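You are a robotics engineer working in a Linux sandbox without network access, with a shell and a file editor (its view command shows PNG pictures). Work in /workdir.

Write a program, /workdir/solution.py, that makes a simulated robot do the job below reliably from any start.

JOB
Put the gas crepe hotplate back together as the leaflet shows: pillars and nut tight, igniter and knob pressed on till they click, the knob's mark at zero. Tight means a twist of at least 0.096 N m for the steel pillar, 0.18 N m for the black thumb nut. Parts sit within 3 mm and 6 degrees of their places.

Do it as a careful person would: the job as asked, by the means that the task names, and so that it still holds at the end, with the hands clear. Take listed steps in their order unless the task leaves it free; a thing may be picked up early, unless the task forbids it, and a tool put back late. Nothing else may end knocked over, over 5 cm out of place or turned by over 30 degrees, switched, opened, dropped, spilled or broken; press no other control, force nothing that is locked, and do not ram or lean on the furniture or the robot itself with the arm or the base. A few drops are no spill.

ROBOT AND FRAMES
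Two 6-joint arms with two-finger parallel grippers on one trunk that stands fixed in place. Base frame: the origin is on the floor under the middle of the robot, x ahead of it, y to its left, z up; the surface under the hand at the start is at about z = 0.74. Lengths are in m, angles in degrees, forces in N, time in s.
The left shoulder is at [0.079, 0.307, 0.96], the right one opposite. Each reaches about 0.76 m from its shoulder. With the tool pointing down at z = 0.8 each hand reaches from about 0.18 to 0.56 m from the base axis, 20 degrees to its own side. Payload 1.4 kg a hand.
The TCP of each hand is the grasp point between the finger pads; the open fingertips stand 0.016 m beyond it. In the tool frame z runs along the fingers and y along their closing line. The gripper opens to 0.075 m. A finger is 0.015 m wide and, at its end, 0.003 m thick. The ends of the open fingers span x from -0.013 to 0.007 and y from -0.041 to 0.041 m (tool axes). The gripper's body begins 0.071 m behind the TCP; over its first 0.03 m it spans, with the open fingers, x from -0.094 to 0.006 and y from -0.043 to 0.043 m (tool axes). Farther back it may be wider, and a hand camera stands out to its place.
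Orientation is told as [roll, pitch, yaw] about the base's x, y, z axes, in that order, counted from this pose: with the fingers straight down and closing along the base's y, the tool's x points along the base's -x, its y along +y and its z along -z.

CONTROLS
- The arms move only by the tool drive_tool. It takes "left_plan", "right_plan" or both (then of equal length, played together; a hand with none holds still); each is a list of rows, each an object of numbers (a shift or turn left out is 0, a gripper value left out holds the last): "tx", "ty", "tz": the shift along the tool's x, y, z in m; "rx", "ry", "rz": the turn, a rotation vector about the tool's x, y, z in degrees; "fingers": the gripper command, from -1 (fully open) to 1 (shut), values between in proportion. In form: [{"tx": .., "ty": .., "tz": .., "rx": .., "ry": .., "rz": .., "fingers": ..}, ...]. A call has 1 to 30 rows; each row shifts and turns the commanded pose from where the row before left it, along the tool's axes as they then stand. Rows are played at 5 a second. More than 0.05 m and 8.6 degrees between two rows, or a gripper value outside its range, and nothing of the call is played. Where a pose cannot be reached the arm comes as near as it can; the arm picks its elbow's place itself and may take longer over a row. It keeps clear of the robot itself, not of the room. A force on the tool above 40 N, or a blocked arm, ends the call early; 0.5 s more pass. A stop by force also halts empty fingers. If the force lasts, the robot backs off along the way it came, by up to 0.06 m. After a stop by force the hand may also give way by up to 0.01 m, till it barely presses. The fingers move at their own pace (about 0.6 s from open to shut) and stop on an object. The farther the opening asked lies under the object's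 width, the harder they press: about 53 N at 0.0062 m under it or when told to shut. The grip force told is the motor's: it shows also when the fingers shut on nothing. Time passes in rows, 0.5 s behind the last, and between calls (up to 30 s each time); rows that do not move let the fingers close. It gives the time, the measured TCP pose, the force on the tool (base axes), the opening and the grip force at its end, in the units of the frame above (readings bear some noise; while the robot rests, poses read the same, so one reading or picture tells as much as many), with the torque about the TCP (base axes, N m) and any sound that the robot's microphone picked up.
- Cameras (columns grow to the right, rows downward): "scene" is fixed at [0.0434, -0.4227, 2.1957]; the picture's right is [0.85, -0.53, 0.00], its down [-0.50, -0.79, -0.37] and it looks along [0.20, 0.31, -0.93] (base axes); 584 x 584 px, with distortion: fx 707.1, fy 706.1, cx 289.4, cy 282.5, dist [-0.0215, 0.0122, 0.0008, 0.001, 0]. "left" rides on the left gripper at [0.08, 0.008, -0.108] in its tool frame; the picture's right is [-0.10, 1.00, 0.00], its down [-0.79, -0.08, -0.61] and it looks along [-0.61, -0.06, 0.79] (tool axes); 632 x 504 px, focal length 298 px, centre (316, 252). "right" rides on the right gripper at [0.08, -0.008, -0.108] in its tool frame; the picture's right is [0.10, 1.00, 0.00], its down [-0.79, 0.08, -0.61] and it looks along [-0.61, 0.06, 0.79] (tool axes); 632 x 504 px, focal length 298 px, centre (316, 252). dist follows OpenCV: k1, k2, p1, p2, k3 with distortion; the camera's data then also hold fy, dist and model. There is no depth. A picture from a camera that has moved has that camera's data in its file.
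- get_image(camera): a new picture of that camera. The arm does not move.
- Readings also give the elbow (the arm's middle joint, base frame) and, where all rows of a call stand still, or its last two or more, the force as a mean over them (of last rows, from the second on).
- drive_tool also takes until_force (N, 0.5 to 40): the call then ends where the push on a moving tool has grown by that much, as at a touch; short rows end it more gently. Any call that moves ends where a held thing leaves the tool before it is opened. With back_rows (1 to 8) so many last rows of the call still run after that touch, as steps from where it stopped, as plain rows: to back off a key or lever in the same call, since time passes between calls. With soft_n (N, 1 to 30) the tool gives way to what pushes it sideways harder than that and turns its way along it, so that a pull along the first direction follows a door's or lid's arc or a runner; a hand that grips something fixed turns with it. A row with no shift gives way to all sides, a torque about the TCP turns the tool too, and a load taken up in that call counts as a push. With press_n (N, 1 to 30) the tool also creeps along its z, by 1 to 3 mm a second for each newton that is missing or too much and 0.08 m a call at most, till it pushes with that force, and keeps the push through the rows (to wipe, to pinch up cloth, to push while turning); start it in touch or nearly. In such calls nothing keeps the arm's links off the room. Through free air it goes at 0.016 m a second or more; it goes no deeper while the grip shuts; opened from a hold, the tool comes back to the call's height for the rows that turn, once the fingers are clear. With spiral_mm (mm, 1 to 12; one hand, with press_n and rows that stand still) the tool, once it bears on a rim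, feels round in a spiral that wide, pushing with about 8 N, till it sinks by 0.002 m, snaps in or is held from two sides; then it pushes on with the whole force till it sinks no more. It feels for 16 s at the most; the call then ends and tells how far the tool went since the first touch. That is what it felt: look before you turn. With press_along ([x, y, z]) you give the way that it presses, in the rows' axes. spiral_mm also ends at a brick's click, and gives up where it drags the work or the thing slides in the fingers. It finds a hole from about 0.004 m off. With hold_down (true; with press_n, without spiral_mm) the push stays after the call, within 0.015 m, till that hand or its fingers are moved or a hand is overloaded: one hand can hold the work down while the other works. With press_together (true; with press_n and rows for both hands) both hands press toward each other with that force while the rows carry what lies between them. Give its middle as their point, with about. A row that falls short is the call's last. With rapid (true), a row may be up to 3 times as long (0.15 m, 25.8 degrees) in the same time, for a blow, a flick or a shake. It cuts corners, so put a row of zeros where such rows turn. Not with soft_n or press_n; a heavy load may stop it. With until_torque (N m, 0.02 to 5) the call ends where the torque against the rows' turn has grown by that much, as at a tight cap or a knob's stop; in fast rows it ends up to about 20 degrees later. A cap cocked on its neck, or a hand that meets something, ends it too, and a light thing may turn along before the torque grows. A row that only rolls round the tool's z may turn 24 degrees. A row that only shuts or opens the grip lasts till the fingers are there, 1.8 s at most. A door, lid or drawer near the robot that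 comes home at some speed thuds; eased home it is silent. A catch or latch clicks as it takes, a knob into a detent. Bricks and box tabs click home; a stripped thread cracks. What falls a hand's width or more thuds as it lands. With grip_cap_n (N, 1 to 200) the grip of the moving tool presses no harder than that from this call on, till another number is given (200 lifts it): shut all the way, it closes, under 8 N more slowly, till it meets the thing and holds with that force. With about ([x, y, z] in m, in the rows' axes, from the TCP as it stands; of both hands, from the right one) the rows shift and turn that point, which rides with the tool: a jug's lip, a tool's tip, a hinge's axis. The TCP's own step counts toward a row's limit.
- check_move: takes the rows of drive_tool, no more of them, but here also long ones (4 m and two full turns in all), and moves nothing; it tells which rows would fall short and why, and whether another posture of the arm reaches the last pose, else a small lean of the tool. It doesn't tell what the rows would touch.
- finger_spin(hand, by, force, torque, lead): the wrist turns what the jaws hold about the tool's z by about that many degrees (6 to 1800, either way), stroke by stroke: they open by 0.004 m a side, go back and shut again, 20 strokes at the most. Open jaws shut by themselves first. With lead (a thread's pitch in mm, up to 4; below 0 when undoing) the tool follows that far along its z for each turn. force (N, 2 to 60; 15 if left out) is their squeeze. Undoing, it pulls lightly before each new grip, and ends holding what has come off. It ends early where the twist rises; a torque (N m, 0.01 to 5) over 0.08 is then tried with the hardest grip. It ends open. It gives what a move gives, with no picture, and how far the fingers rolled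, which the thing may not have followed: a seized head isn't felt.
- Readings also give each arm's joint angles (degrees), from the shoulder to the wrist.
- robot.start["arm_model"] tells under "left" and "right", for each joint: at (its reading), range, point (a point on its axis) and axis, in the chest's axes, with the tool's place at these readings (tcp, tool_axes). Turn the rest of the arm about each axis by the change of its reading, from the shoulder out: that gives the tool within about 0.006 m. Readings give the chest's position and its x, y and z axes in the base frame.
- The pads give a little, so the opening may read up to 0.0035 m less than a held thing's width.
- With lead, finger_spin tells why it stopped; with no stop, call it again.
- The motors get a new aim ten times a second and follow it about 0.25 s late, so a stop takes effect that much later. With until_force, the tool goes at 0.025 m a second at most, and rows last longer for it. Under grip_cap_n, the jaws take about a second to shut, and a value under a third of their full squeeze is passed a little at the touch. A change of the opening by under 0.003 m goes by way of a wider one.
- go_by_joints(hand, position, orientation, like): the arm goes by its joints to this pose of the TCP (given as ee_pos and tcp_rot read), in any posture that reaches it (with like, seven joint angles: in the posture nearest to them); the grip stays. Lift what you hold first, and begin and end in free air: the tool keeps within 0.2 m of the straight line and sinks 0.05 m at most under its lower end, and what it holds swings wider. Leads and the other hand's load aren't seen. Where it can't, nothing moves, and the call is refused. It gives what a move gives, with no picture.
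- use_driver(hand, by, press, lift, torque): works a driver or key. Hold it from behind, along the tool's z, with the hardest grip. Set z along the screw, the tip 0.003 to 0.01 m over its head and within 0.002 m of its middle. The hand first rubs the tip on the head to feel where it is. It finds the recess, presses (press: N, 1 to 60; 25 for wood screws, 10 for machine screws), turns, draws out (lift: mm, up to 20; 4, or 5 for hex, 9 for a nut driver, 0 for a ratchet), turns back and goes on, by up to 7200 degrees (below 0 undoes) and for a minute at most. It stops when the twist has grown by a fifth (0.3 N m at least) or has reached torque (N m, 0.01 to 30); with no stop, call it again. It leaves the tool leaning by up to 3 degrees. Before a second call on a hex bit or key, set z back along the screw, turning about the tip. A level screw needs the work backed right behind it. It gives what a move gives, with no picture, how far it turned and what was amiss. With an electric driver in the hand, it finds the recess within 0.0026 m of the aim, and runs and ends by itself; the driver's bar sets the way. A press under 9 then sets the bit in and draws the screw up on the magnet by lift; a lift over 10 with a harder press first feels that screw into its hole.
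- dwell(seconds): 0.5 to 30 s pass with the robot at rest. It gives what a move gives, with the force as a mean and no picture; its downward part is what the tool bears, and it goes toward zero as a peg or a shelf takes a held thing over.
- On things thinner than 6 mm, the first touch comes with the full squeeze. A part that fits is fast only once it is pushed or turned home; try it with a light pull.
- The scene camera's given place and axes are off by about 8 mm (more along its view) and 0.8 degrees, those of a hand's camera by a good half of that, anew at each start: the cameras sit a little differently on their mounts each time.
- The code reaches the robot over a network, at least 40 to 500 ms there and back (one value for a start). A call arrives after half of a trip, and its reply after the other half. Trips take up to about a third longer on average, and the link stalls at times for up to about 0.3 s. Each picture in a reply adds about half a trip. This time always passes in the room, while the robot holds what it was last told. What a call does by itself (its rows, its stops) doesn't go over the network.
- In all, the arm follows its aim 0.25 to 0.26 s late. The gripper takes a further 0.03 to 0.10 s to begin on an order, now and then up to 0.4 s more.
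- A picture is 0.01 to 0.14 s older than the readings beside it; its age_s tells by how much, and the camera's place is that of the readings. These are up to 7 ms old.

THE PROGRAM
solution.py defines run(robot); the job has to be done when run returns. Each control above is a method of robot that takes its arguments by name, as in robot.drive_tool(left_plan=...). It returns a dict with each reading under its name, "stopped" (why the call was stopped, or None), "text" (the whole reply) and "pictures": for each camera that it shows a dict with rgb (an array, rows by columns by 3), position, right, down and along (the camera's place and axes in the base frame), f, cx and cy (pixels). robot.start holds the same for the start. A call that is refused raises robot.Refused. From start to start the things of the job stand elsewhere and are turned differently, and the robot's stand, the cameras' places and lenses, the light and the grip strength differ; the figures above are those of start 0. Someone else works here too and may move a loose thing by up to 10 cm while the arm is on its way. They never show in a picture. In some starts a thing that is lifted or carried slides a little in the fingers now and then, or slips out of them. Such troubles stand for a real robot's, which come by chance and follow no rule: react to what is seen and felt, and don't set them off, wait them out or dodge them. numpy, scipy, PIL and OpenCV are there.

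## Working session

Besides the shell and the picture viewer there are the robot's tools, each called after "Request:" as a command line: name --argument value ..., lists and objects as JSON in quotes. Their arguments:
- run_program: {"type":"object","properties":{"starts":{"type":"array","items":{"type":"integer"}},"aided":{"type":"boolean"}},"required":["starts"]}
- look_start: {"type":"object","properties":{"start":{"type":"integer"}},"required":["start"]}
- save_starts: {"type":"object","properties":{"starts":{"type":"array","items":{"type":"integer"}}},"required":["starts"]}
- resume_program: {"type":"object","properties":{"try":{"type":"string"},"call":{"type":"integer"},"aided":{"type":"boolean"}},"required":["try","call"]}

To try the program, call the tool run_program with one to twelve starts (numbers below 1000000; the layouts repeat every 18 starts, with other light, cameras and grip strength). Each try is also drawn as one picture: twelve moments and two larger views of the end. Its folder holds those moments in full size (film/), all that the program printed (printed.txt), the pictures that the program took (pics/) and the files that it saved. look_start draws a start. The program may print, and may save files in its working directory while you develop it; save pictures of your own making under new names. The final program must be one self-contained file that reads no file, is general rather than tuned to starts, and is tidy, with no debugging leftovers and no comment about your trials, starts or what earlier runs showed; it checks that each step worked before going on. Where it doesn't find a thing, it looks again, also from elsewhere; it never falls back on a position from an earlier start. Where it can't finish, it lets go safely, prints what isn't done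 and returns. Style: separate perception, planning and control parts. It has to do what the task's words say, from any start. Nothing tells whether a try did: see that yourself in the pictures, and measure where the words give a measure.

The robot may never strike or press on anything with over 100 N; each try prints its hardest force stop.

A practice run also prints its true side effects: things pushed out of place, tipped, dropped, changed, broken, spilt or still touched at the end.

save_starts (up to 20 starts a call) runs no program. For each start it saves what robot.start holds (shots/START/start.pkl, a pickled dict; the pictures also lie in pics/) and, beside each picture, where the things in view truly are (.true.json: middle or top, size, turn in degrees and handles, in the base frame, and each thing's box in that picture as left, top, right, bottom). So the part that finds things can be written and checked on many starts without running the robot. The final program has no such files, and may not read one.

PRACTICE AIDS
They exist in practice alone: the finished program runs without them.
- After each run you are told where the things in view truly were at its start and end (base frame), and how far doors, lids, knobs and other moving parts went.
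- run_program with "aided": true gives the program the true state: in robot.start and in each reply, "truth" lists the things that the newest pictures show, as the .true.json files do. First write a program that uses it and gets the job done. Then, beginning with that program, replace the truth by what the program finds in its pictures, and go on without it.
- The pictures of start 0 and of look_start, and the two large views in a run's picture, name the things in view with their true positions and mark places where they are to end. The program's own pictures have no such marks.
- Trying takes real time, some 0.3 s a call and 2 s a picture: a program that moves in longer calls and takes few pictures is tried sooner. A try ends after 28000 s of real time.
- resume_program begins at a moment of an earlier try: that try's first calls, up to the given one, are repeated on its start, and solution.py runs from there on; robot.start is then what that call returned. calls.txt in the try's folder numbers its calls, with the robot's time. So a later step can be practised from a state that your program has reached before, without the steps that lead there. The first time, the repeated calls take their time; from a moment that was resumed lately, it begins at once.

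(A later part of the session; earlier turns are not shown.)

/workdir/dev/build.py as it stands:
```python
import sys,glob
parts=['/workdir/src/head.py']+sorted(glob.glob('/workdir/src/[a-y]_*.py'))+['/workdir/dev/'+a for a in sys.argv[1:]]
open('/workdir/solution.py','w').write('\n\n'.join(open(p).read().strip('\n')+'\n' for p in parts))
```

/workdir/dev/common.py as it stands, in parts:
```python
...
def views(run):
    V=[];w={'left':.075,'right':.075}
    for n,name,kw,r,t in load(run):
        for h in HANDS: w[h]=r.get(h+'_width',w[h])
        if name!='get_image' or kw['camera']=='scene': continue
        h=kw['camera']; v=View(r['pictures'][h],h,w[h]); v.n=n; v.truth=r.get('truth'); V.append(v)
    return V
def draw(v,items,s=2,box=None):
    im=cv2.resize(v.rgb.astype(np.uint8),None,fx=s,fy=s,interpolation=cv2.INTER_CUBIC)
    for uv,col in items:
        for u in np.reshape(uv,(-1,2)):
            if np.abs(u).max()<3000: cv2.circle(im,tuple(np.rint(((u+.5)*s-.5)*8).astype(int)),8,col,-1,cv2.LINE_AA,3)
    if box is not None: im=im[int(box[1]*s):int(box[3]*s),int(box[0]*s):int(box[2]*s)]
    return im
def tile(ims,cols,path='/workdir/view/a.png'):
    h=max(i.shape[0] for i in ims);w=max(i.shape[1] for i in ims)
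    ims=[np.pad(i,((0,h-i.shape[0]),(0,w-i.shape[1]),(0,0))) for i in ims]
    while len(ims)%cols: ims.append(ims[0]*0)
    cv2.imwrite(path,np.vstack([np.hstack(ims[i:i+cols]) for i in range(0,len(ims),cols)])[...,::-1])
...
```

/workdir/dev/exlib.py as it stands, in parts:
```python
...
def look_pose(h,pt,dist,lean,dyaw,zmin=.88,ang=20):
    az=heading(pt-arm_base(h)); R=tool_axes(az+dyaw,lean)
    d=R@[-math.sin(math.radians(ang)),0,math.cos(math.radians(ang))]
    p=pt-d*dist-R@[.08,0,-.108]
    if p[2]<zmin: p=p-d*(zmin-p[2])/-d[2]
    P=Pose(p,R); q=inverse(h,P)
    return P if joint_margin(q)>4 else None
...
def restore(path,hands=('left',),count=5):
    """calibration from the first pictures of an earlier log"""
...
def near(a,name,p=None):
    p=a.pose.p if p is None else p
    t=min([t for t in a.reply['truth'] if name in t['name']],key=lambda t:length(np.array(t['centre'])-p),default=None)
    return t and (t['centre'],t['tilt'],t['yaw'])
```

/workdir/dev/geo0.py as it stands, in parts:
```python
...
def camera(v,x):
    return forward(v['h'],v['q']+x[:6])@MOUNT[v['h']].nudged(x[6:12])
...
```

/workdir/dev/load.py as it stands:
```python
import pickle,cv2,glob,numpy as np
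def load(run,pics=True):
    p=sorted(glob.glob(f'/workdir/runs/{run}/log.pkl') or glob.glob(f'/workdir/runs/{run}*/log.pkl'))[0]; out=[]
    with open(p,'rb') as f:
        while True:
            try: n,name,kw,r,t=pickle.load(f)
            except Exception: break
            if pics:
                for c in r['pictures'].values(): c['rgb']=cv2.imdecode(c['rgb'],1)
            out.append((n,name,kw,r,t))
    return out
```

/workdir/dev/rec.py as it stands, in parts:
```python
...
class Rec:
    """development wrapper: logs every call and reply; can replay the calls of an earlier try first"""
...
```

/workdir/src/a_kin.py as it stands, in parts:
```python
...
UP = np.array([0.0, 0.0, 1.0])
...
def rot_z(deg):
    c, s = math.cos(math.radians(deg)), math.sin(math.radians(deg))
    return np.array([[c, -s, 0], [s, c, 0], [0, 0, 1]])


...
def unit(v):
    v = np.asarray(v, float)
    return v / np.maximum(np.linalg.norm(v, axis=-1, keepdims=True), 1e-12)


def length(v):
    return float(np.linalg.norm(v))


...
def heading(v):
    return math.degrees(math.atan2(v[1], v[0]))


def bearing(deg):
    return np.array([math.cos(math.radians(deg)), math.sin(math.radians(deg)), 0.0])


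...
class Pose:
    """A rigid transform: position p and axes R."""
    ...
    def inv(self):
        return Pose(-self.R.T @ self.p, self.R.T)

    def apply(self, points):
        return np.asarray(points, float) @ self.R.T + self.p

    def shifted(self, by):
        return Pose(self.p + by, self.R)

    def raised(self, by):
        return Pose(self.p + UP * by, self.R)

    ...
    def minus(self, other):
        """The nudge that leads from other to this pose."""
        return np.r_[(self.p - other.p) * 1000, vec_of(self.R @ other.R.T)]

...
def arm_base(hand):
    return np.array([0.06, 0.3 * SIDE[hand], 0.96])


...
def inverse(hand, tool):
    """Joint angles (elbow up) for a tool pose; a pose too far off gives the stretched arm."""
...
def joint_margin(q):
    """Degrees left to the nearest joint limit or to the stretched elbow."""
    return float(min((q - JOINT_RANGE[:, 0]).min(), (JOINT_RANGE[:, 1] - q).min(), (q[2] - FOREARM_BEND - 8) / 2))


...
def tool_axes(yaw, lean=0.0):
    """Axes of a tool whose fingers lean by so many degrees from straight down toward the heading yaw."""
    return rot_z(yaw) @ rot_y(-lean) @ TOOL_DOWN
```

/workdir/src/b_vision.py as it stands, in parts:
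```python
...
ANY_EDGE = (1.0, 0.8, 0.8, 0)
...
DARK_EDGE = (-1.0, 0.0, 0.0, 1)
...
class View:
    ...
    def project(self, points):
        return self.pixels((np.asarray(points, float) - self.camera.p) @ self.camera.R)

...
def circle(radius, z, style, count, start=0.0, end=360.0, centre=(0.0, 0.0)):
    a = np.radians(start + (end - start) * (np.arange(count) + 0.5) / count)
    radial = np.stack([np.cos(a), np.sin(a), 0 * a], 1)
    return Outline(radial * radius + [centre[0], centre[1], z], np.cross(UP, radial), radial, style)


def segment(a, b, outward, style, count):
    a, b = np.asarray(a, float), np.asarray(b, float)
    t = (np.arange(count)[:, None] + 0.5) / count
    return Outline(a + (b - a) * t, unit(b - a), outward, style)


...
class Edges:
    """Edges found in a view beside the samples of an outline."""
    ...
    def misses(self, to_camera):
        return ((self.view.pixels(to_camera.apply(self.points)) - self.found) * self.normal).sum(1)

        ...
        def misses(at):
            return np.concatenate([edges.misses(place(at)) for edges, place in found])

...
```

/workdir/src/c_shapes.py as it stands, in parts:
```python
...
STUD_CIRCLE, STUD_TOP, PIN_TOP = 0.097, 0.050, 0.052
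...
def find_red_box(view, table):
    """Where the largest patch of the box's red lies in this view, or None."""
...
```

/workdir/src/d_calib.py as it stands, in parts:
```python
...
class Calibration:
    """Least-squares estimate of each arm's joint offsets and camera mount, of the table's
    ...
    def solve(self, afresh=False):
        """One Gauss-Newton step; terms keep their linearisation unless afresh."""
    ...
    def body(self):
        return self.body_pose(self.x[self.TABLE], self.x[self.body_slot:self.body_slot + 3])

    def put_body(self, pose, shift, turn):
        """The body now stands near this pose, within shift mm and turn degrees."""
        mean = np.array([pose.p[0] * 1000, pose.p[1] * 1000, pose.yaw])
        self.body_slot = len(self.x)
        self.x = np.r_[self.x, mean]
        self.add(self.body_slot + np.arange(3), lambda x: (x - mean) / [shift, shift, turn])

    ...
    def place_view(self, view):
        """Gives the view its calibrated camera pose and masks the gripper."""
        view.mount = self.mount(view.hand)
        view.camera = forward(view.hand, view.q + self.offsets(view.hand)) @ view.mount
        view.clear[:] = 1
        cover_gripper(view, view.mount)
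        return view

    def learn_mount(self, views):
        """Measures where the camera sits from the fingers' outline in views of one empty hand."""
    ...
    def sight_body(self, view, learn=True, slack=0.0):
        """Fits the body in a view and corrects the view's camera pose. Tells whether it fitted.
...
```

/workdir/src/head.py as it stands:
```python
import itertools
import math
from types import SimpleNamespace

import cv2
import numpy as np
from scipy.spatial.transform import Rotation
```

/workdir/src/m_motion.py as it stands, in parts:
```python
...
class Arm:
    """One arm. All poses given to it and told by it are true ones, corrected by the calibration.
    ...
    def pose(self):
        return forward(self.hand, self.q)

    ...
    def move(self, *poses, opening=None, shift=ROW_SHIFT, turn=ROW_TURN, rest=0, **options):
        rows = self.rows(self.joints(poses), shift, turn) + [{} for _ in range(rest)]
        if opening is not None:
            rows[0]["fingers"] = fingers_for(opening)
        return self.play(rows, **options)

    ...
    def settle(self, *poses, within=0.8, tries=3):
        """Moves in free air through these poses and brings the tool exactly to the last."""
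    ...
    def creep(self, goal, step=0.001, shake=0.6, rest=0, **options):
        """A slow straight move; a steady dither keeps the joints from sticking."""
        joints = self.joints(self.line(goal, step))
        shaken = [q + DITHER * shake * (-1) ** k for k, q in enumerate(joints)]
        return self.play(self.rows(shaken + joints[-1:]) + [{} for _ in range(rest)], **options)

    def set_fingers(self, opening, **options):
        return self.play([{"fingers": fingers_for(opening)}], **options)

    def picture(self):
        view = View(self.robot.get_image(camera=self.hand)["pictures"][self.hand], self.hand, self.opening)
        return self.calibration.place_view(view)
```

Request:
resume_program --try "007_start0" --call 123 --aided true

```text
start 0: the program ran to its end; ended at 276 s after 54 calls; force stops 0; side effects: none; picture: runs/009_start0/film.png
truly, at the start (base frame, m): hotplate body middle [0.408, 0.067, 0.787], turned -92.0 degrees; blue drip shield middle [0.512, -0.169, 0.749], turned -88.0 degrees; copper sleeve middle [0.634, -0.005, 0.75], turned 78.0 degrees; star burner middle [0.448, -0.4, 0.751], turned -59.0 degrees; brass flame cap middle [0.327, -0.124, 0.748], turned -176.0 degrees; brass flame cap middle [0.38, -0.264, 0.748], turned -52.0 degrees; brass flame cap middle [0.258, -0.313, 0.748], turned -155.0 degrees; brass flame cap middle [0.378, -0.134, 0.748], turned 66.0 degrees; brass flame cap middle [0.244, -0.243, 0.748], turned -178.0 degrees; brass flame cap middle [0.274, -0.131, 0.748], turned 90.0 degrees; baking plate middle [0.479, 0.351, 0.762], turned -86.0 degrees; steel pillar middle [0.257, 0.546, 0.774], turned -48.0 degrees; steel pillar middle [0.315, 0.428, 0.749], turned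 110.0 degrees; steel pillar middle [0.227, 0.395, 0.786], turned 112.0 degrees; white igniter middle [0.242, 0.283, 0.769], turned -87.0 degrees; black thumb nut middle [0.581, -0.318, 0.748], turned -3.0 degrees
truly, at the end (base frame, m): hotplate body middle [0.408, 0.067, 0.787], turned -92.0 degrees; blue drip shield middle [0.512, -0.169, 0.749], turned -88.0 degrees; copper sleeve middle [0.634, -0.005, 0.75], turned 78.0 degrees; star burner middle [0.448, -0.4, 0.751], turned -59.0 degrees; brass flame cap middle [0.327, -0.124, 0.748], turned -176.0 degrees; brass flame cap middle [0.38, -0.264, 0.748], turned -52.0 degrees; brass flame cap middle [0.258, -0.313, 0.748], turned -155.0 degrees; brass flame cap middle [0.378, -0.134, 0.748], turned 66.0 degrees; brass flame cap middle [0.244, -0.243, 0.748], turned -178.0 degrees; brass flame cap middle [0.274, -0.131, 0.748], turned 90.0 degrees; baking plate middle [0.479, 0.351, 0.762], turned -86.0 degrees; steel pillar middle [0.383, 0.152, 0.814], turned -119.0 degrees; steel pillar middle [0.315, 0.428, 0.749], turned 110.0 degrees; steel pillar middle [0.227, 0.395, 0.786], turned 112.0 degrees; white igniter middle [0.242, 0.283, 0.769], turned -87.0 degrees; black thumb nut middle [0.581, -0.318, 0.748], turned -3.0 degrees
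ne
0 -100 ([0.383, 0.152, 0.817], 0, 39.0) z 0.8 [ 2.43 -2.21  3.04] [-0.03, 0.13, 0.01] 12.1 None None
1 50 ([0.383, 0.152, 0.816], 0, -10.0) z 0.3 [-3.03  0.62  0.93] [0.06, 0.01, 0.06] 11.5 None None
1 0 ([0.383, 0.152, 0.816], 0, -61.0) z 0.8 [-0.82 -0.31  0.63] [0.0, 0.04, 0.03] 10.9 None None
1 -50 ([0.383, 0.152, 0.816], 0, -111.0) z 0.8 [ 3.41 -2.93  2.25] [0.02, 0.04, 0.06] 11.8 None None
1 -100 ([0.383, 0.152, 0.816], 0, -162.0) z 0.6 [ 1.97 -1.81  2.16] [-0.05, -0.04, 0.04] 11.9 None None
2 50 ([0.383, 0.152, 0.816], 0, 150.0) z 1.0 [-4.1   1.4   1.12] [0.07, 0.02, 0.02] 8.2 None None
2 0 ([0.383, 0.152, 0.816], 0, 100.0) z 1.1 [-0.43 -0.25  1.81] [0.01, 0.0, -0.02] 8.8 None None
2 -50 ([0.383, 0.152, 0.816], 0, 51.0) z 1.6 [ 3.03 -2.79  3.4 ] [0.06, 0.02, 0.05] 8.5 None None
2 -100 ([0.383, 0.152, 0.815], 0, 1.0) z 1.0 [ 2.38 -2.04  2.87] [-0.03, 0.08, 0.0] 8.3 None None
3 50 ([0.383, 0.152, 0.815], 0, -48.0) z 1.1 [-2.74  1.49  1.17] [0.02, 0.01, 0.04] 10.9 None None
3 0 ([0.383, 0.152, 0.815], 0, -98.0) z 1.2 [-0.56 -0.3   1.92] [0.08, -0.1, -0.05] 11.1 None None
3 -50 ([0.383, 0.152, 0.815], 0, -148.0) z 1.9 [ 4.2  -3.22  3.13] [0.02, 0.04, 0.0] 10.8 None None
3 -100 ([0.383, 0.152, 0.815], 0, 162.0) z 1.3 [ 0.03 -0.89  2.03] [-0.05, -0.01, 0.04] 11.0 None None
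4 50 ([0.383, 0.152, 0.815], 0, 113.0) z 1.7 [-1.92  0.96  1.82] [0.01, 0.03, 0.04] 12.1 None None
4 0 ([0.383, 0.152, 0.815], 0, 62.0) z 1.9 [ 0.53 -0.36  2.03] [0.04, -0.03, 0.04] 12.8 None None
4 -50 ([0.383, 0.152, 0.814], 0, 12.0) z 2.0 [ 4.19 -2.87  3.94] [0.04, 0.0, 0.02] 12.5 None None
4 -100 ([0.383, 0.152, 0.814], 0, -38.0) z 1.9 [ 1.97 -2.42  4.27] [0.03, 0.07, 0.06] 12.0 None None
5 50 ([0.383, 0.152, 0.814], 0, -87.0) z 0.9 [-2.12  0.44  1.38] [0.12, 0.02, 0.01] 13.8 None None
5 0 ([0.383, 0.152, 0.814], 0, -117.0) z 0.9 [-2.76  0.73  1.14] [0.1, -0.01, 0.1] 11.6 None None
5 -50 ([0.383, 0.152, 0.814], 0, -118.0) z 0.1 [ 3.2  -2.44  1.92] [0.01, -0.03, 0.12] 9.7 None None
5 -100 ([0.383, 0.152, 0.814], 0, -119.0) z -1.2 [ 2.89 -1.87  1.42] [-0.05, 0.02, 0.07] 11.3 None None
6 50 ([0.383, 0.152, 0.814], 0, -119.0) z 1.2 [-2.9   0.77  1.41] [0.08, 0.09, 0.12] 10.8 None None
6 0 ([0.383, 0.152, 0.814], 0, -119.0) z 0.9 [-1.37 -0.18  1.7 ] [0.05, -0.01, 0.12] 10.5 None None
6 -50 ([0.383, 0.152, 0.814], 0, -119.0) z -0.1 [ 2.78 -2.13  2.19] [0.01, -0.03, 0.08] 8.6 None None
6 -100 ([0.383, 0.152, 0.814], 0, -119.0) z -1.3 [ 3.07 -2.39  0.96] [0.02, 0.03, 0.08] 11.0 None None
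```

```bash
cd /workdir; cat runs/009*/printed.txt | cut -c1-200
```

```text
2 seat p [-51.72  84.63  97.28] yaw -21.9 tilt 0.4 F [-4.37  1.68  0.95] M [-0.01, -0.14, 0.01] w 17.2 g 25.0 None {}
([0.383, 0.152, 0.817], 0, -127.0)
([0.383, 0.152, 0.817], 0, -127.0)
0 50 ([0.383, 0.152, 0.817], 0, -175.0) z 0.5 [-2.21  0.15  1.19] [0.07, 0.02, -0.02] 13.9 None None
0 0 ([0.383, 0.152, 0.817], 0, 136.0) z 0.9 [-1.35 -0.1   0.98] [0.2, 0.01, 0.03] 13.5 None None
0 -50 ([0.383, 0.152, 0.817], 0, 87.0) z 1.1 [ 1.96 -1.51  1.87] [-0.04, 0.04, 0.04] 13.1 None None
0 -100 ([0.383, 0.152, 0.817], 0, 39.0) z 0.8 [ 2.43 -2.21  3.04] [-0.03, 0.13, 0.01] 12.1 None None
1 50 ([0.383, 0.152, 0.816], 0, -10.0) z 0.3 [-3.03  0.62  0.93] [0.06, 0.01, 0.06] 11.5 None None
1 0 ([0.383, 0.152, 0.816], 0, -61.0) z 0.8 [-0.82 -0.31  0.63] [0.0, 0.04, 0.03] 10.9 None None
1 -50 ([0.383, 0.152, 0.816], 0, -111.0) z 0.8 [ 3.41 -2.93  2.25] [0.02, 0.04, 0.06] 11.8 None None
1 -100 ([0.383, 0.152, 0.816], 0, -162.0) z 0.6 [ 1.97 -1.81  2.16] [-0.05, -0.04, 0.04] 11.9 None None
2 50 ([0.383, 0.152, 0.816], 0, 150.0) z 1.0 [-4.1   1.4   1.12] [0.07, 0.02, 0.02] 8.2 None None
2 0 ([0.383, 0.152, 0.816], 0, 100.0) z 1.1 [-0.43 -0.25  1.81] [0.01, 0.0, -0.02] 8.8 None None
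2 -50 ([0.383, 0.152, 0.816], 0, 51.0) z 1.6 [ 3.03 -2.79  3.4 ] [0.06, 0.02, 0.05] 8.5 None None
2 -100 ([0.383, 0.152, 0.815], 0, 1.0) z 1.0 [ 2.38 -2.04  2.87] [-0.03, 0.08, 0.0] 8.3 None None
3 50 ([0.383, 0.152, 0.815], 0, -48.0) z 1.1 [-2.74  1.49  1.17] [0.02, 0.01, 0.04] 10.9 None None
3 0 ([0.383, 0.152, 0.815], 0, -98.0) z 1.2 [-0.56 -0.3   1.92] [0.08, -0.1, -0.05] 11.1 None None
3 -50 ([0.383, 0.152, 0.815], 0, -148.0) z 1.9 [ 4.2  -3.22  3.13] [0.02, 0.04, 0.0] 10.8 None None
3 -100 ([0.383, 0.152, 0.815], 0, 162.0) z 1.3 [ 0.03 -0.89  2.03] [-0.05, -0.01, 0.04] 11.0 None None
4 50 ([0.383, 0.152, 0.815], 0, 113.0) z 1.7 [-1.92  0.96  1.82] [0.01, 0.03, 0.04] 12.1 None None
4 0 ([0.383, 0.152, 0.815], 0, 62.0) z 1.9 [ 0.53 -0.36  2.03] [0.04, -0.03, 0.04] 12.8 None None
4 -50 ([0.383, 0.152, 0.814], 0, 12.0) z 2.0 [ 4.19 -2.87  3.94] [0.04, 0.0, 0.02] 12.5 None None
4 -100 ([0.383, 0.152, 0.814], 0, -38.0) z 1.9 [ 1.97 -2.42  4.27] [0.03, 0.07, 0.06] 12.0 None None
5 50 ([0.383, 0.152, 0.814], 0, -87.0) z 0.9 [-2.12  0.44  1.38] [0.12, 0.02, 0.01] 13.8 None None
5 0 ([0.383, 0.152, 0.814], 0, -117.0) z 0.9 [-2.76  0.73  1.14] [0.1, -0.01, 0.1] 11.6 None None
5 -50 ([0.383, 0.152, 0.814], 0, -118.0) z 0.1 [ 3.2  -2.44  1.92] [0.01, -0.03, 0.12] 9.7 None None
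5 -100 ([0.383, 0.152, 0.814], 0, -119.0) z -1.2 [ 2.89 -1.87  1.42] [-0.05, 0.02, 0.07] 11.3 None None
6 50 ([0.383, 0.152, 0.814], 0, -119.0) z 1.2 [-2.9   0.77  1.41] [0.08, 0.09, 0.12] 10.8 None None
6 0 ([0.383, 0.152, 0.814], 0, -119.0) z 0.9 [-1.37 -0.18  1.7 ] [0.05, -0.01, 0.12] 10.5 None None
6 -50 ([0.383, 0.152, 0.814], 0, -119.0) z -0.1 [ 2.78 -2.13  2.19] [0.01, -0.03, 0.08] 8.6 None None
6 -100 ([0.383, 0.152, 0.814], 0, -119.0) z -1.3 [ 3.07 -2.39  0.96] [0.02, 0.03, 0.08] 11.0 None None
```

```bash
cd /workdir; cat > dev/exB.py <<'E'
def run(robot):
    C=restore('/workdir/runs/006_start0/log.pkl')
    robot=Rec(robot); a=Arm(robot,'left',C)
    def tell(tag,name):
        r=a.reply; d=a.aim.minus(a.read)
        print(robot.n,tag,near(a,name),'p',(a.pose.p-C.body.p)*1000,'lag',d,'F',a.force,r['left_moment'],'w%.1f g%.0f'%(a.opening*1000,r['left_gripper_force']),r['stopped'] or '',{k:v for k,v in r.items() if not k.startswith(('left','right','chest','pictures','text','truth','time_s','stopped'))} or '')
    S=C.body.apply(bearing(120)*STUD_CIRCLE+UP*.04); az=heading(S-arm_base('left'))
    def G(yaw,z=0): R=tool_axes(az+yaw); return Pose(S+UP*(.055+z),R)
    a.settle(G(40,.05)); a.picture(); a.settle(G(40,.0))
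    for cap in (20,35,200):
        a.set_fingers(0,grip_cap_n=cap)
        for y in (35,30,25,15): a.move(G(y),rest=2); tell('cap%d'%cap,'pillar')
        a.set_fingers(.03); a.move(G(40))
    a.move(G(40,.08))
    # igniter
    p=np.array([.242,.283,C.table+.045]); p[:2]+=unit(p-arm_base('left'))[:2]*.002
    R=tool_axes(-60); P=Pose(p,R)
    a.move(P.raised(.13),opening=.04); a.settle(P.raised(.05)); a.picture(); print(near(a,'igniter'))
    a.settle(P); a.picture(); a.set_fingers(0,grip_cap_n=200); tell('grip','igniter'); a.picture()
    S=C.body.apply(bearing(180)*STUD_CIRCLE+UP*.04); R=tool_axes(-70); Q=Pose(S+UP*.045,R)
    a.move(P.raised(.13),Q.raised(.09)); a.settle(Q.raised(.04),Q.raised(.018)); a.picture(); tell('above','igniter')
    true=C.body.p*0+np.array([.383,.152,0])+C.body.R@(bearing(180)-bearing(120))*.097
    e=true-np.array(near(a,'igniter')[0]); e[2]=0; print('true',true,e); Q=Q.shifted(e)
    a.settle(Q.raised(.016)); a.picture(); tell('above','igniter')
    for z in (.006,0,-.006,-.012,-.02,-.03,-.04):
        a.creep(Q.raised(z),step=.0015,rest=2); tell('z%d'%(z*1000),'igniter')
    a.picture()
    a.move(Q,rest=2); tell('back','igniter'); a.move(Q.raised(.012),rest=2); tell('pull','igniter'); a.move(Q); a.set_fingers(.03); a.move(Q.raised(.08)); a.picture()
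    # drag by the rim
    S=C.body.apply(bearing(150)*.113+UP*.066); R=tool_axes(C.body.yaw+150-90-180); Q=Pose(S,R)
    print(joint_margin(inverse('left',Q)))
    a.move(Q.raised(.09),opening=.02); a.settle(Q.raised(.03)); a.picture(); a.move(Q); a.set_fingers(0); tell('rim','body')
    for d in (.01,.02,.03,.045,.06,.08,.1):
        a.move(Q.shifted([-d*.8,d*.6,0]),shift=.005,rest=2); tell('drag','body')
    a.aim=a.aim; a.move(a.pose); a.set_fingers(.02); a.move(a.pose.raised(.08)); a.picture()
E
python3 dev/build.py rec.py exlib.py exB.py; python3 -c "import solution"; tail -3 runs/009*/calls.txt
```

```text
175 274.9 s drive_tool
176 276.0 s drive_tool
177 276.2 s get_image
```

Request:
resume_program --try "009_start0" --call 176 --aided true

```text
start 0: the program ran to its end; ended at 398 s after 72 calls; force stops 0; side effects: none; picture: runs/010_start0/film.png
truly, at the start (base frame, m): hotplate body middle [0.408, 0.067, 0.787], turned -92.0 degrees; blue drip shield middle [0.512, -0.169, 0.749], turned -88.0 degrees; copper sleeve middle [0.634, -0.005, 0.75], turned 78.0 degrees; star burner middle [0.448, -0.4, 0.751], turned -59.0 degrees; brass flame cap middle [0.327, -0.124, 0.748], turned -176.0 degrees; brass flame cap middle [0.38, -0.264, 0.748], turned -52.0 degrees; brass flame cap middle [0.258, -0.313, 0.748], turned -155.0 degrees; brass flame cap middle [0.378, -0.134, 0.748], turned 66.0 degrees; brass flame cap middle [0.244, -0.243, 0.748], turned -178.0 degrees; brass flame cap middle [0.274, -0.131, 0.748], turned 90.0 degrees; baking plate middle [0.479, 0.351, 0.762], turned -86.0 degrees; steel pillar middle [0.257, 0.546, 0.774], turned -48.0 degrees; steel pillar middle [0.315, 0.428, 0.749], turned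 110.0 degrees; steel pillar middle [0.227, 0.395, 0.786], turned 112.0 degrees; white igniter middle [0.242, 0.283, 0.769], turned -87.0 degrees; black thumb nut middle [0.581, -0.318, 0.748], turned -3.0 degrees
truly, at the end (base frame, m): hotplate body middle [0.36, 0.092, 0.787], turned -96.0 degrees; blue drip shield middle [0.512, -0.169, 0.749], turned -88.0 degrees; copper sleeve middle [0.634, -0.005, 0.75], turned 78.0 degrees; star burner middle [0.448, -0.4, 0.751], turned -59.0 degrees; brass flame cap middle [0.327, -0.124, 0.748], turned -176.0 degrees; brass flame cap middle [0.38, -0.264, 0.748], turned -52.0 degrees; brass flame cap middle [0.258, -0.313, 0.748], turned -155.0 degrees; brass flame cap middle [0.378, -0.134, 0.748], turned 66.0 degrees; brass flame cap middle [0.244, -0.243, 0.748], turned -178.0 degrees; brass flame cap middle [0.274, -0.131, 0.748], turned 90.0 degrees; baking plate middle [0.479, 0.351, 0.762], turned -86.0 degrees; steel pillar middle [0.341, 0.178, 0.814], turned -131.0 degrees; steel pillar middle [0.315, 0.428, 0.749], turned 110.0 degrees; white igniter middle [0.283, 0.1, 0.811], turned -99.0 degrees; black thumb nut middle [0.581, -0.318, 0.748], turned -3.0 degrees; gas knob middle [0.285, 0.247, 0.751], turned 176.0 degrees
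) p [-96.61   2.44  85.66] lag [-0.25  0.7  -6.64  0.26  0.12 -0.2 ] F [ 0.82 -1.1   3.57] [-0.02, 0.01, 0.01] w14.4 g53  {'heard': 'snap'}
44 z-12 ([0.331, 0.07, 0.81], 0, -96.0) p [-96.61   2.54  85.37] lag [ -0.24   0.58 -12.35   0.32   0.25  -0.2 ] F [ 0.91 -1.7   5.89] [0.16, 0.19, 0.01] w14.4 g53  
45 z-20 ([0.331, 0.07, 0.81], 0, -95.0) p [-96.6    2.94  85.3 ] lag [ -0.21   0.16 -20.26   0.56   0.46   0.  ] F [-1.91  0.62 10.15] [0.04, 0.14, -0.01] w14.4 g53  
46 z-30 ([0.331, 0.07, 0.81], 0, -95.0) p [-96.71   2.64  84.88] lag [ -0.08   0.43 -29.87   0.37   0.38   0.  ] F [-0.37 -0.43 14.54] [-0.09, 0.14, -0.02] w14.4 g53  
47 z-40 ([0.331, 0.07, 0.81], 0, -95.0) p [-97.01   2.24  84.38] lag [  0.25   0.8  -39.38   0.37   0.38  -0.2 ] F [-0.92 -0.13 19.21] [-0.13, 0.17, 0.05] w14.4 g53  
49 back ([0.331, 0.07, 0.81], 0, -95.0) p [-97.62   2.93  85.96] lag [ 0.73  0.22 -0.93  0.22  0.22 -0.1 ] F [-1.54  1.41 -3.02] [-0.06, -0.05, 0.0] w14.4 g53  
50 pull ([0.331, 0.07, 0.815], 0, -95.0) p [-97.2    3.22  92.04] lag [ 0.29 -0.05  4.98  0.08  0.05 -0.1 ] F [-0.5   0.41 -2.39] [-0.03, -0.02, 0.01] w14.4 g53  {'heard': 'pop'}
35.170689916626756
61 rim ([0.408, 0.067, 0.787], 0, -92.0) p [-95.45  60.37  68.15] lag [ 0.1   0.23 -2.15  0.21  0.24 -2.41] F [ 1.11 -1.98  1.17] [0.46, 0.28, 0.58] w2.9 g53  
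62 drag ([0.408, 0.067, 0.787], 0, -92.0) p [-96.66  60.65  67.81] lag [-6.64  5.99 -1.67  1.21  1.4  -2.38] F [ 4.73 -5.86 -0.19] [0.71, 0.59, 0.62] w3.4 g53  
63 drag ([0.408, 0.067, 0.787], 0, -92.0) p [-97.65  61.44  67.72] lag [-13.57  11.26  -1.4    2.44   2.77  -2.47] F [ 6.   -6.18 -1.38] [0.75, 0.67, 0.68] w3.8 g53  
64 drag ([0.407, 0.067, 0.787], 0, -93.0) p [-98.46  61.82  67.64] lag [-20.71  16.92  -1.13   3.68   4.36  -2.26] F [ 9.27 -6.48 -4.32] [0.63, 0.71, 0.61] w4.5 g53  
65 drag ([0.403, 0.067, 0.787], 0, -94.0) p [-101.01   64.47   67.69] lag [-30.12  23.31  -0.97   4.99   5.9   -0.96] F [10.72 -7.49 -0.66] [0.63, 0.74, 0.43] w5.1 g53  
66 drag ([0.393, 0.071, 0.787], 0, -96.0) p [-109.9    70.97   67.62] lag [-33.22  25.81  -0.81   5.55   6.48   0.24] F [11.23 -6.52 -1.67] [0.42, 0.66, 0.24] w5.4 g52  
67 drag ([0.377, 0.081, 0.787], 0, -96.0) p [-125.62   81.03   67.61] lag [-33.49  27.74  -0.76   5.93   6.47   0.62] F [11.34 -6.47 -2.43] [0.41, 0.63, 0.18] w5.4 g53  
68 drag ([0.36, 0.092, 0.787], 0, -96.0) p [-142.45   92.58   67.87] lag [-32.66  28.17  -1.     6.1    6.36   0.7 ] F [10.53 -6.79 -3.19] [0.43, 0.61, 0.2] w5.4 g53
```

```bash
cd /workdir; head -22 runs/010*/printed.txt | cut -c1-230; cd dev;  python3 - <<'E'
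from common import *
V=views('010_start0')
tile([draw(v,[],1,(120,60,520,400)) for v in V[1:10]],3)
E
```

```text
6 cap20 ([0.383, 0.152, 0.814], 0, -128.0) p [-46.01  86.1   94.48] lag [ 1.05 -0.15  0.52 -0.01 -0.09 -0.47] F [-0.61  0.04  0.18] [0.0, 0.03, 0.04] w17.3 g16  
7 cap20 ([0.383, 0.152, 0.814], 0, -128.0) p [-44.39  86.52  94.82] lag [-0.58 -0.55  0.2   0.03  0.12 -1.17] F [-5.69  1.68 -0.15] [0.13, 0.04, 0.08] w17.0 g16  
8 cap20 ([0.383, 0.152, 0.814], 0, -128.0) p [-44.27  85.61  94.86] lag [-0.71  0.36  0.18  0.1   0.21 -1.66] F [ 0.27 -1.26  0.04] [0.12, 0.06, 0.21] w17.1 g16  
9 cap20 ([0.383, 0.152, 0.814], 0, -128.0) p [-45.52  85.34  94.9 ] lag [ 0.54  0.62  0.13 -0.04  0.2  -1.26] F [-4.09  1.76  0.3 ] [0.0, -0.05, 0.12] w17.6 g17  
13 cap35 ([0.383, 0.152, 0.814], 0, -128.0) p [-46.43  85.79  93.4 ] lag [ 1.45  0.15  1.62 -0.04  0.   -1.07] F [-2.93  0.5   0.2 ] [0.08, -0.01, 0.07] w16.8 g31  
14 cap35 ([0.383, 0.152, 0.814], 0, -128.0) p [-46.12  85.9   93.53] lag [ 1.12  0.05  1.5  -0.04 -0.1  -1.96] F [-0.31 -1.14 -0.04] [0.16, 0.05, 0.17] w16.9 g30  
15 cap35 ([0.383, 0.152, 0.814], 0, -128.0) p [-45.81  85.4   93.55] lag [ 0.79  0.56  1.48 -0.08 -0.1  -2.46] F [-1.48  0.21 -0.46] [0.05, 0.01, 0.25] w16.9 g31  
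16 cap35 ([0.383, 0.152, 0.814], 0, -128.0) p [-45.64  85.45  93.6 ] lag [ 0.64  0.52  1.43  0.04 -0.01 -1.96] F [-2.95  0.86 -1.17] [0.13, 0.0, 0.22] w16.9 g32  
20 cap200 ([0.383, 0.152, 0.814], 0, -128.0) p [-45.84  85.59  93.79] lag [ 0.85  0.35  1.22 -0.33 -0.07 -1.36] F [-2.27  0.03  0.03] [0.03, 0.04, 0.15] w16.6 g53  
21 cap200 ([0.383, 0.152, 0.814], 0, -128.0) p [-45.72  85.1   93.72] lag [ 0.72  0.85  1.3  -0.15 -0.01 -1.86] F [-3.04  0.69 -0.01] [0.1, 0.11, 0.23] w16.5 g53  
22 cap200 ([0.383, 0.152, 0.814], 0, -128.0) p [-45.92  85.4   93.87] lag [ 0.89  0.56  1.18 -0.08  0.   -3.06] F [-2.21  0.27  0.12] [0.09, 0.0, 0.39] w16.5 g53  
23 cap200 ([0.383, 0.152, 0.814], 0, -128.0) p [-47.17  85.24  93.89] lag [ 2.14  0.72  1.13 -0.1  -0.4  -2.76] F [-4.08  1.17 -0.04] [0.05, -0.03, 0.33] w17.0 g53  
([0.242, 0.283, 0.769], 0, -87.0)
32 grip ([0.24, 0.282, 0.77], 1, -86.0) p [-189.15  215.71   45.16] lag [ 0.1  0.1 -0.1  0.   0.   0. ] F [-0.14  0.25 -0.32] [-0.02, 0.01, 0.05] w14.4 g53  
38 above ([0.331, 0.071, 0.826], 0, -96.0) p [-96.86   3.39 102.73] lag [0. 0. 0. 0. 0. 0.] F [-0.4  0.6 -0.4] [-0.01, -0.04, -0.02] w14.4 g53  
true [0.33 0.07 0.  ] [ 0. -0.  0.]
40 above ([0.33, 0.071, 0.825], 0, -96.0) p [-97.46   2.88 101.72] lag [0. 0. 0. 0. 0. 0.] F [-0.7  0.  -0.8] [0.01, -0.03, 0.02] w14.4 g53  
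41 z6 ([0.331, 0.07, 0.819], 0, -96.0) p [-96.16   3.02  94.86] lag [-0.69  0.14 -3.83  0.56 -0.08 -0.11] F [-0.11  0.18  0.79] [0.02, 0.03, 0.0] w14.4 g53  
42 z0 ([0.331, 0.071, 0.811], 0, -96.0) p [-96.9    2.63  87.04] lag [ 0.03  0.52 -2.03  0.24 -0.1  -0.  ] F [ 0.24 -0.55  0.73] [-0.03, 0.02, -0.01] w14.4 g52  
43 z-6 ([0.331, 0.07, 0.81], 0, -96.0) p [-96.61   2.44  85.66] lag [-0.25  0.7  -6.64  0.26  0.12 -0.2 ] F [ 0.82 -1.1   3.57] [-0.02, 0.01, 0.01] w14.4 g53  {'heard': 'snap'}
44 z-12 ([0.331, 0.07, 0.81], 0, -96.0) p [-96.61   2.54  85.37] lag [ -0.24   0.58 -12.35   0.32   0.25  -0.2 ] F [ 0.91 -1.7   5.89] [0.16, 0.19, 0.01] w14.4 g53  
45 z-20 ([0.331, 0.07, 0.81], 0, -95.0) p [-96.6    2.94  85.3 ] lag [ -0.21   0.16 -20.26   0.56   0.46   0.  ] F [-1.91  0.62 10.15] [0.04, 0.14, -0.01] w14.4 g53  
```

View /workdir/view/a.png

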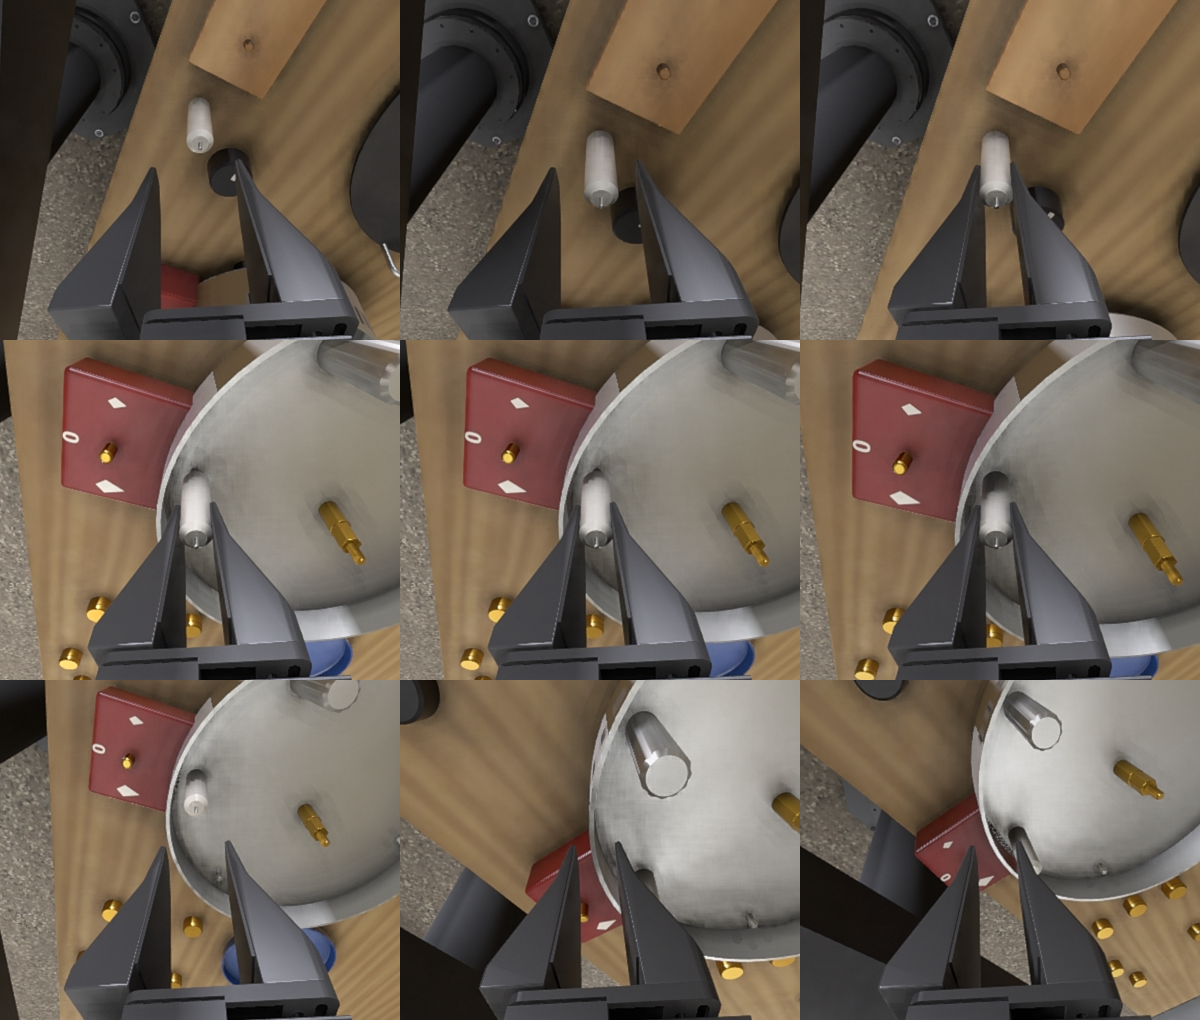

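```bash
cd /workdir; cat > dev/exB.py <<'E'
def run(robot):
    C=restore('/workdir/runs/006_start0/log.pkl')
    robot=Rec(robot); a=Arm(robot,'left',C)
    c=np.array([.479,.351,C.table]); yaw=4
    Hn=c+bearing(yaw+90)*.122+UP*.03
    for dist,lean,dyaw in ((.14,0,-20),(.14,25,40),(.14,25,-70),(.14,35,-20),(.16,0,60)):
        P=look_pose('left',Hn,dist,lean,dyaw,zmin=.815,ang=28)
        if P is None: print('none',lean,dyaw); continue
        a.move(P.raised(.04),P,rest=2); a.picture()
    a.move(Pose([.42,.3,.92],tool_axes(0,10)),rest=2); a.picture()
    # camera clearance
    for lean in (50,60):
        P=Pose([.5,.56,C.table+.09],tool_axes(32,lean))
        a.move(P.raised(.06),opening=.03); a.settle(P)
        for z in (.055,.04,.03,.02,.01):
            a.creep(P.raised(z-.09),step=.003,rest=2); print(lean,z,'z %.1f'%((a.pose.p[2]-C.table)*1000),'tilt %.1f'%(180-a.pose.tilt),a.force,a.reply['left_moment'])
        a.move(P.raised(.06))
E
python3 dev/build.py rec.py exlib.py exB.py; python3 -c "import solution"
```

```text
(no output)
```

Request:
resume_program --try "006_start0" --call 14 --aided true

```text
start 0: the program ran to its end; ended at 90 s after 32 calls; force stops 0; side effects: none; picture: runs/011_start0/film.png
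truly, at the start (base frame, m): hotplate body middle [0.408, 0.067, 0.787], turned -92.0 degrees; blue drip shield middle [0.512, -0.169, 0.749], turned -88.0 degrees; copper sleeve middle [0.634, -0.005, 0.75], turned 78.0 degrees; star burner middle [0.448, -0.4, 0.751], turned -59.0 degrees; brass flame cap middle [0.327, -0.124, 0.748], turned -176.0 degrees; brass flame cap middle [0.38, -0.264, 0.748], turned -52.0 degrees; brass flame cap middle [0.258, -0.313, 0.748], turned -155.0 degrees; brass flame cap middle [0.378, -0.134, 0.748], turned 66.0 degrees; brass flame cap middle [0.244, -0.243, 0.748], turned -178.0 degrees; brass flame cap middle [0.274, -0.131, 0.748], turned 90.0 degrees; baking plate middle [0.479, 0.351, 0.762], turned -86.0 degrees; steel pillar middle [0.257, 0.546, 0.774], turned -48.0 degrees; steel pillar middle [0.315, 0.428, 0.749], turned 110.0 degrees; steel pillar middle [0.227, 0.395, 0.786], turned 112.0 degrees; white igniter middle [0.242, 0.283, 0.769], turned -87.0 degrees; black thumb nut middle [0.581, -0.318, 0.748], turned -3.0 degrees
truly, at the end (base frame, m): hotplate body middle [0.408, 0.067, 0.787], turned -92.0 degrees; blue drip shield middle [0.512, -0.169, 0.749], turned -88.0 degrees; copper sleeve middle [0.634, -0.005, 0.75], turned 78.0 degrees; star burner middle [0.448, -0.4, 0.751], turned -59.0 degrees; brass flame cap middle [0.327, -0.124, 0.748], turned -176.0 degrees; brass flame cap middle [0.38, -0.264, 0.748], turned -52.0 degrees; brass flame cap middle [0.258, -0.313, 0.748], turned -155.0 degrees; brass flame cap middle [0.378, -0.134, 0.748], turned 66.0 degrees; brass flame cap middle [0.244, -0.243, 0.748], turned -178.0 degrees; brass flame cap middle [0.274, -0.131, 0.748], turned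 90.0 degrees; baking plate middle [0.479, 0.351, 0.762], turned -86.0 degrees; steel pillar middle [0.257, 0.546, 0.774], turned -48.0 degrees; steel pillar middle [0.315, 0.428, 0.749], turned 110.0 degrees; steel pillar middle [0.227, 0.395, 0.786], turned 112.0 degrees; white igniter middle [0.242, 0.283, 0.769], turned -87.0 degrees; black thumb nut middle [0.581, -0.318, 0.748], turned -3.0 degrees
50 0.055 z 56.4 tilt 50.3 [ 1.11  0.31 -0.82] [0.0, 0.0, 0.0]
50 0.04 z 40.8 tilt 50.0 [1.1  0.61 0.11] [0.03, -0.01, 0.04]
50 0.03 z 31.3 tilt 50.4 [-2.43 -1.22  0.79] [0.0, 0.02, -0.01]
50 0.02 z 21.5 tilt 50.2 [-0.41 -0.32  1.62] [-0.01, 0.07, -0.01]
50 0.01 z 15.0 tilt 50.8 [-2.27 -1.17  3.19] [0.02, 0.01, 0.02]
60 0.055 z 60.0 tilt 60.7 [-0.9  -0.52  1.41] [-0.01, 0.03, 0.01]
60 0.04 z 41.5 tilt 60.2 [-0.43 -0.08 -0.69] [0.01, -0.01, -0.02]
60 0.03 z 32.7 tilt 60.2 [-1.86 -1.31  1.84] [-0.05, 0.04, 0.04]
60 0.02 z 26.0 tilt 60.2 [-2.84 -2.24  6.55] [-0.53, 0.87, 0.06]
60 0.01 z 24.7 tilt 60.0 [-6.31 -4.14 17.24] [-1.41, 2.31, 0.01]
```

```bash
cd /workdir/dev;  python3 - <<'E'
from common import *
V=views('011_start0')
tile([draw(v,[],1.5,(150,60,480,330)) for v in V],3)
E
```

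```text
(no output)
```

View /workdir/view/a.png

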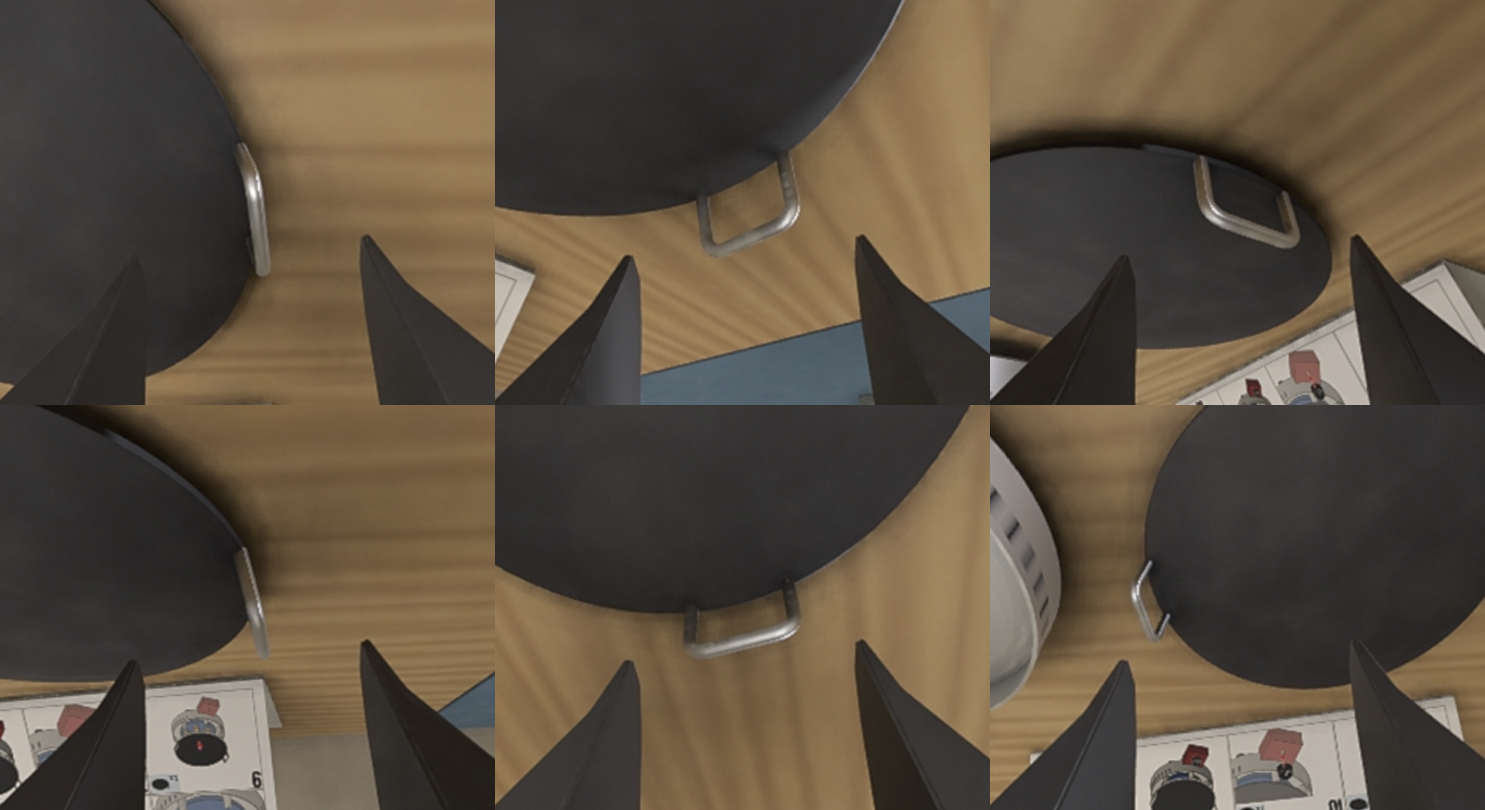

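```bash
cd /workdir/dev; cat >> common.py <<'E'
def calibrated(run,hands=('left',),count=5):
    V=views(run); C=Calibration(); first=True
    for h in hands:
        W=[v for v in V if v.hand==h][:count]; C.learn_mount(W)
        if first: C.put_body(Pose(find_red_box(W[0],C.table)+[.145,0,0]),15,6); first=False
        for v in W: C.place_view(v); C.sight_body(v); C.solve(True)
    return C
E
cat > t4.py <<'E'
from common import *
from scipy.optimize import minimize
C=calibrated('006_start0'); V=[C.place_view(v) for v in views('011_start0')]
def tube(a,b,r,eye,style,n):
    a,b=np.array(a),np.array(b); s=unit(np.cross(b-a,eye-a))
    return segment(a+s*r,b+s*r,s,style,n)+segment(a-s*r,b-s*r,-s,style,n)
def model(x,eye):
    R,zt,w,rb,zb,rl,r=x[3:]/1000
    o=circle(R,zt,DARK_EDGE,60,heading(eye)+100,heading(eye)+260) if length(eye[:2])>.13 else circle(R,zt,DARK_EDGE,100)
    for s in (-1,1):
        o=o+tube((-w+.007,s*rb,zb),(w-.007,s*rb,zb),r,eye,ANY_EDGE,6)
        for k in (-1,1):
            a=np.array((k*w,s*rl,zt)); b=np.array((k*w,s*rb,zb)); o=o+tube(a+(b-a)*.15,a+(b-a)*.75,r,eye,ANY_EDGE,5)
    return o
def pose(x): return Pose([x[0]/1000,x[1]/1000,C.table],rot_z(x[2]))
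x=np.array([482,352,4,120,13,21,123,41,117,2.7])
from scipy.optimize import least_squares
for reach in (10,8,5,3,2,2):
    E=[]
    for v in V:
        T=v.camera.inv()@pose(x); eye=T.inv().p; E.append((v,eye,Edges(v,model(x,eye),T,reach)))
    def res(y):
        out=[]
        for v,eye,e in E:
            e.points=model(y,eye).points[e.kept]; out.append(e.misses(v.camera.inv()@pose(y))*np.sqrt(e.weight))
        return np.concatenate(out)
    x=least_squares(res,x,loss='cauchy',f_scale=reach/4,diff_step=1e-4).x; print(x,np.median(np.abs(res(x))))
ims=[]
for v in V[:6]:
    eye=pose(x).inv().apply(v.camera.p); uv=v.project(pose(x).apply(model(x,eye).points)); c=v.project(pose(x).apply([0,.115 if v is not V[5] else -.115,.022]))
    v.rgb=np.clip((v.rgb/255)**.6*255,0,255)
    ims.append(draw(v,[(uv,(255,0,0))],4,(c[0]-60,c[1]-55,c[0]+60,c[1]+55)))
tile(ims,3)
E
python3 t4.py
```

```text
[481.7013 355.2638   3.5419 121.0702   6.0565  21.9403 121.1703  39.6815 114.9656   2.2364] 1.474988706845906
[481.4642 356.5796   3.2828 119.8352   6.3642  22.3972 120.049   39.2095 115.7949   2.0455] 1.3301374440560547
[481.459  357.1146   3.3939 119.2916   6.7417  22.2377 119.876   37.9883 114.6217   2.4541] 1.1832179304317703
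[481.6404 357.1009   3.6757 119.7899   6.3678  22.227  119.8595  37.7503 113.8475   2.8935] 0.9431582769810569
[481.7757 357.1087   3.7828 120.1036   6.1692  22.2678 119.8834  37.6085 113.8339   3.0359] 0.5641901286164233
[482.7517 356.5645   4.2283 122.0291   4.9825  22.2402 120.4556  37.4682 114.2884   3.0812] 0.5206057911677499
```

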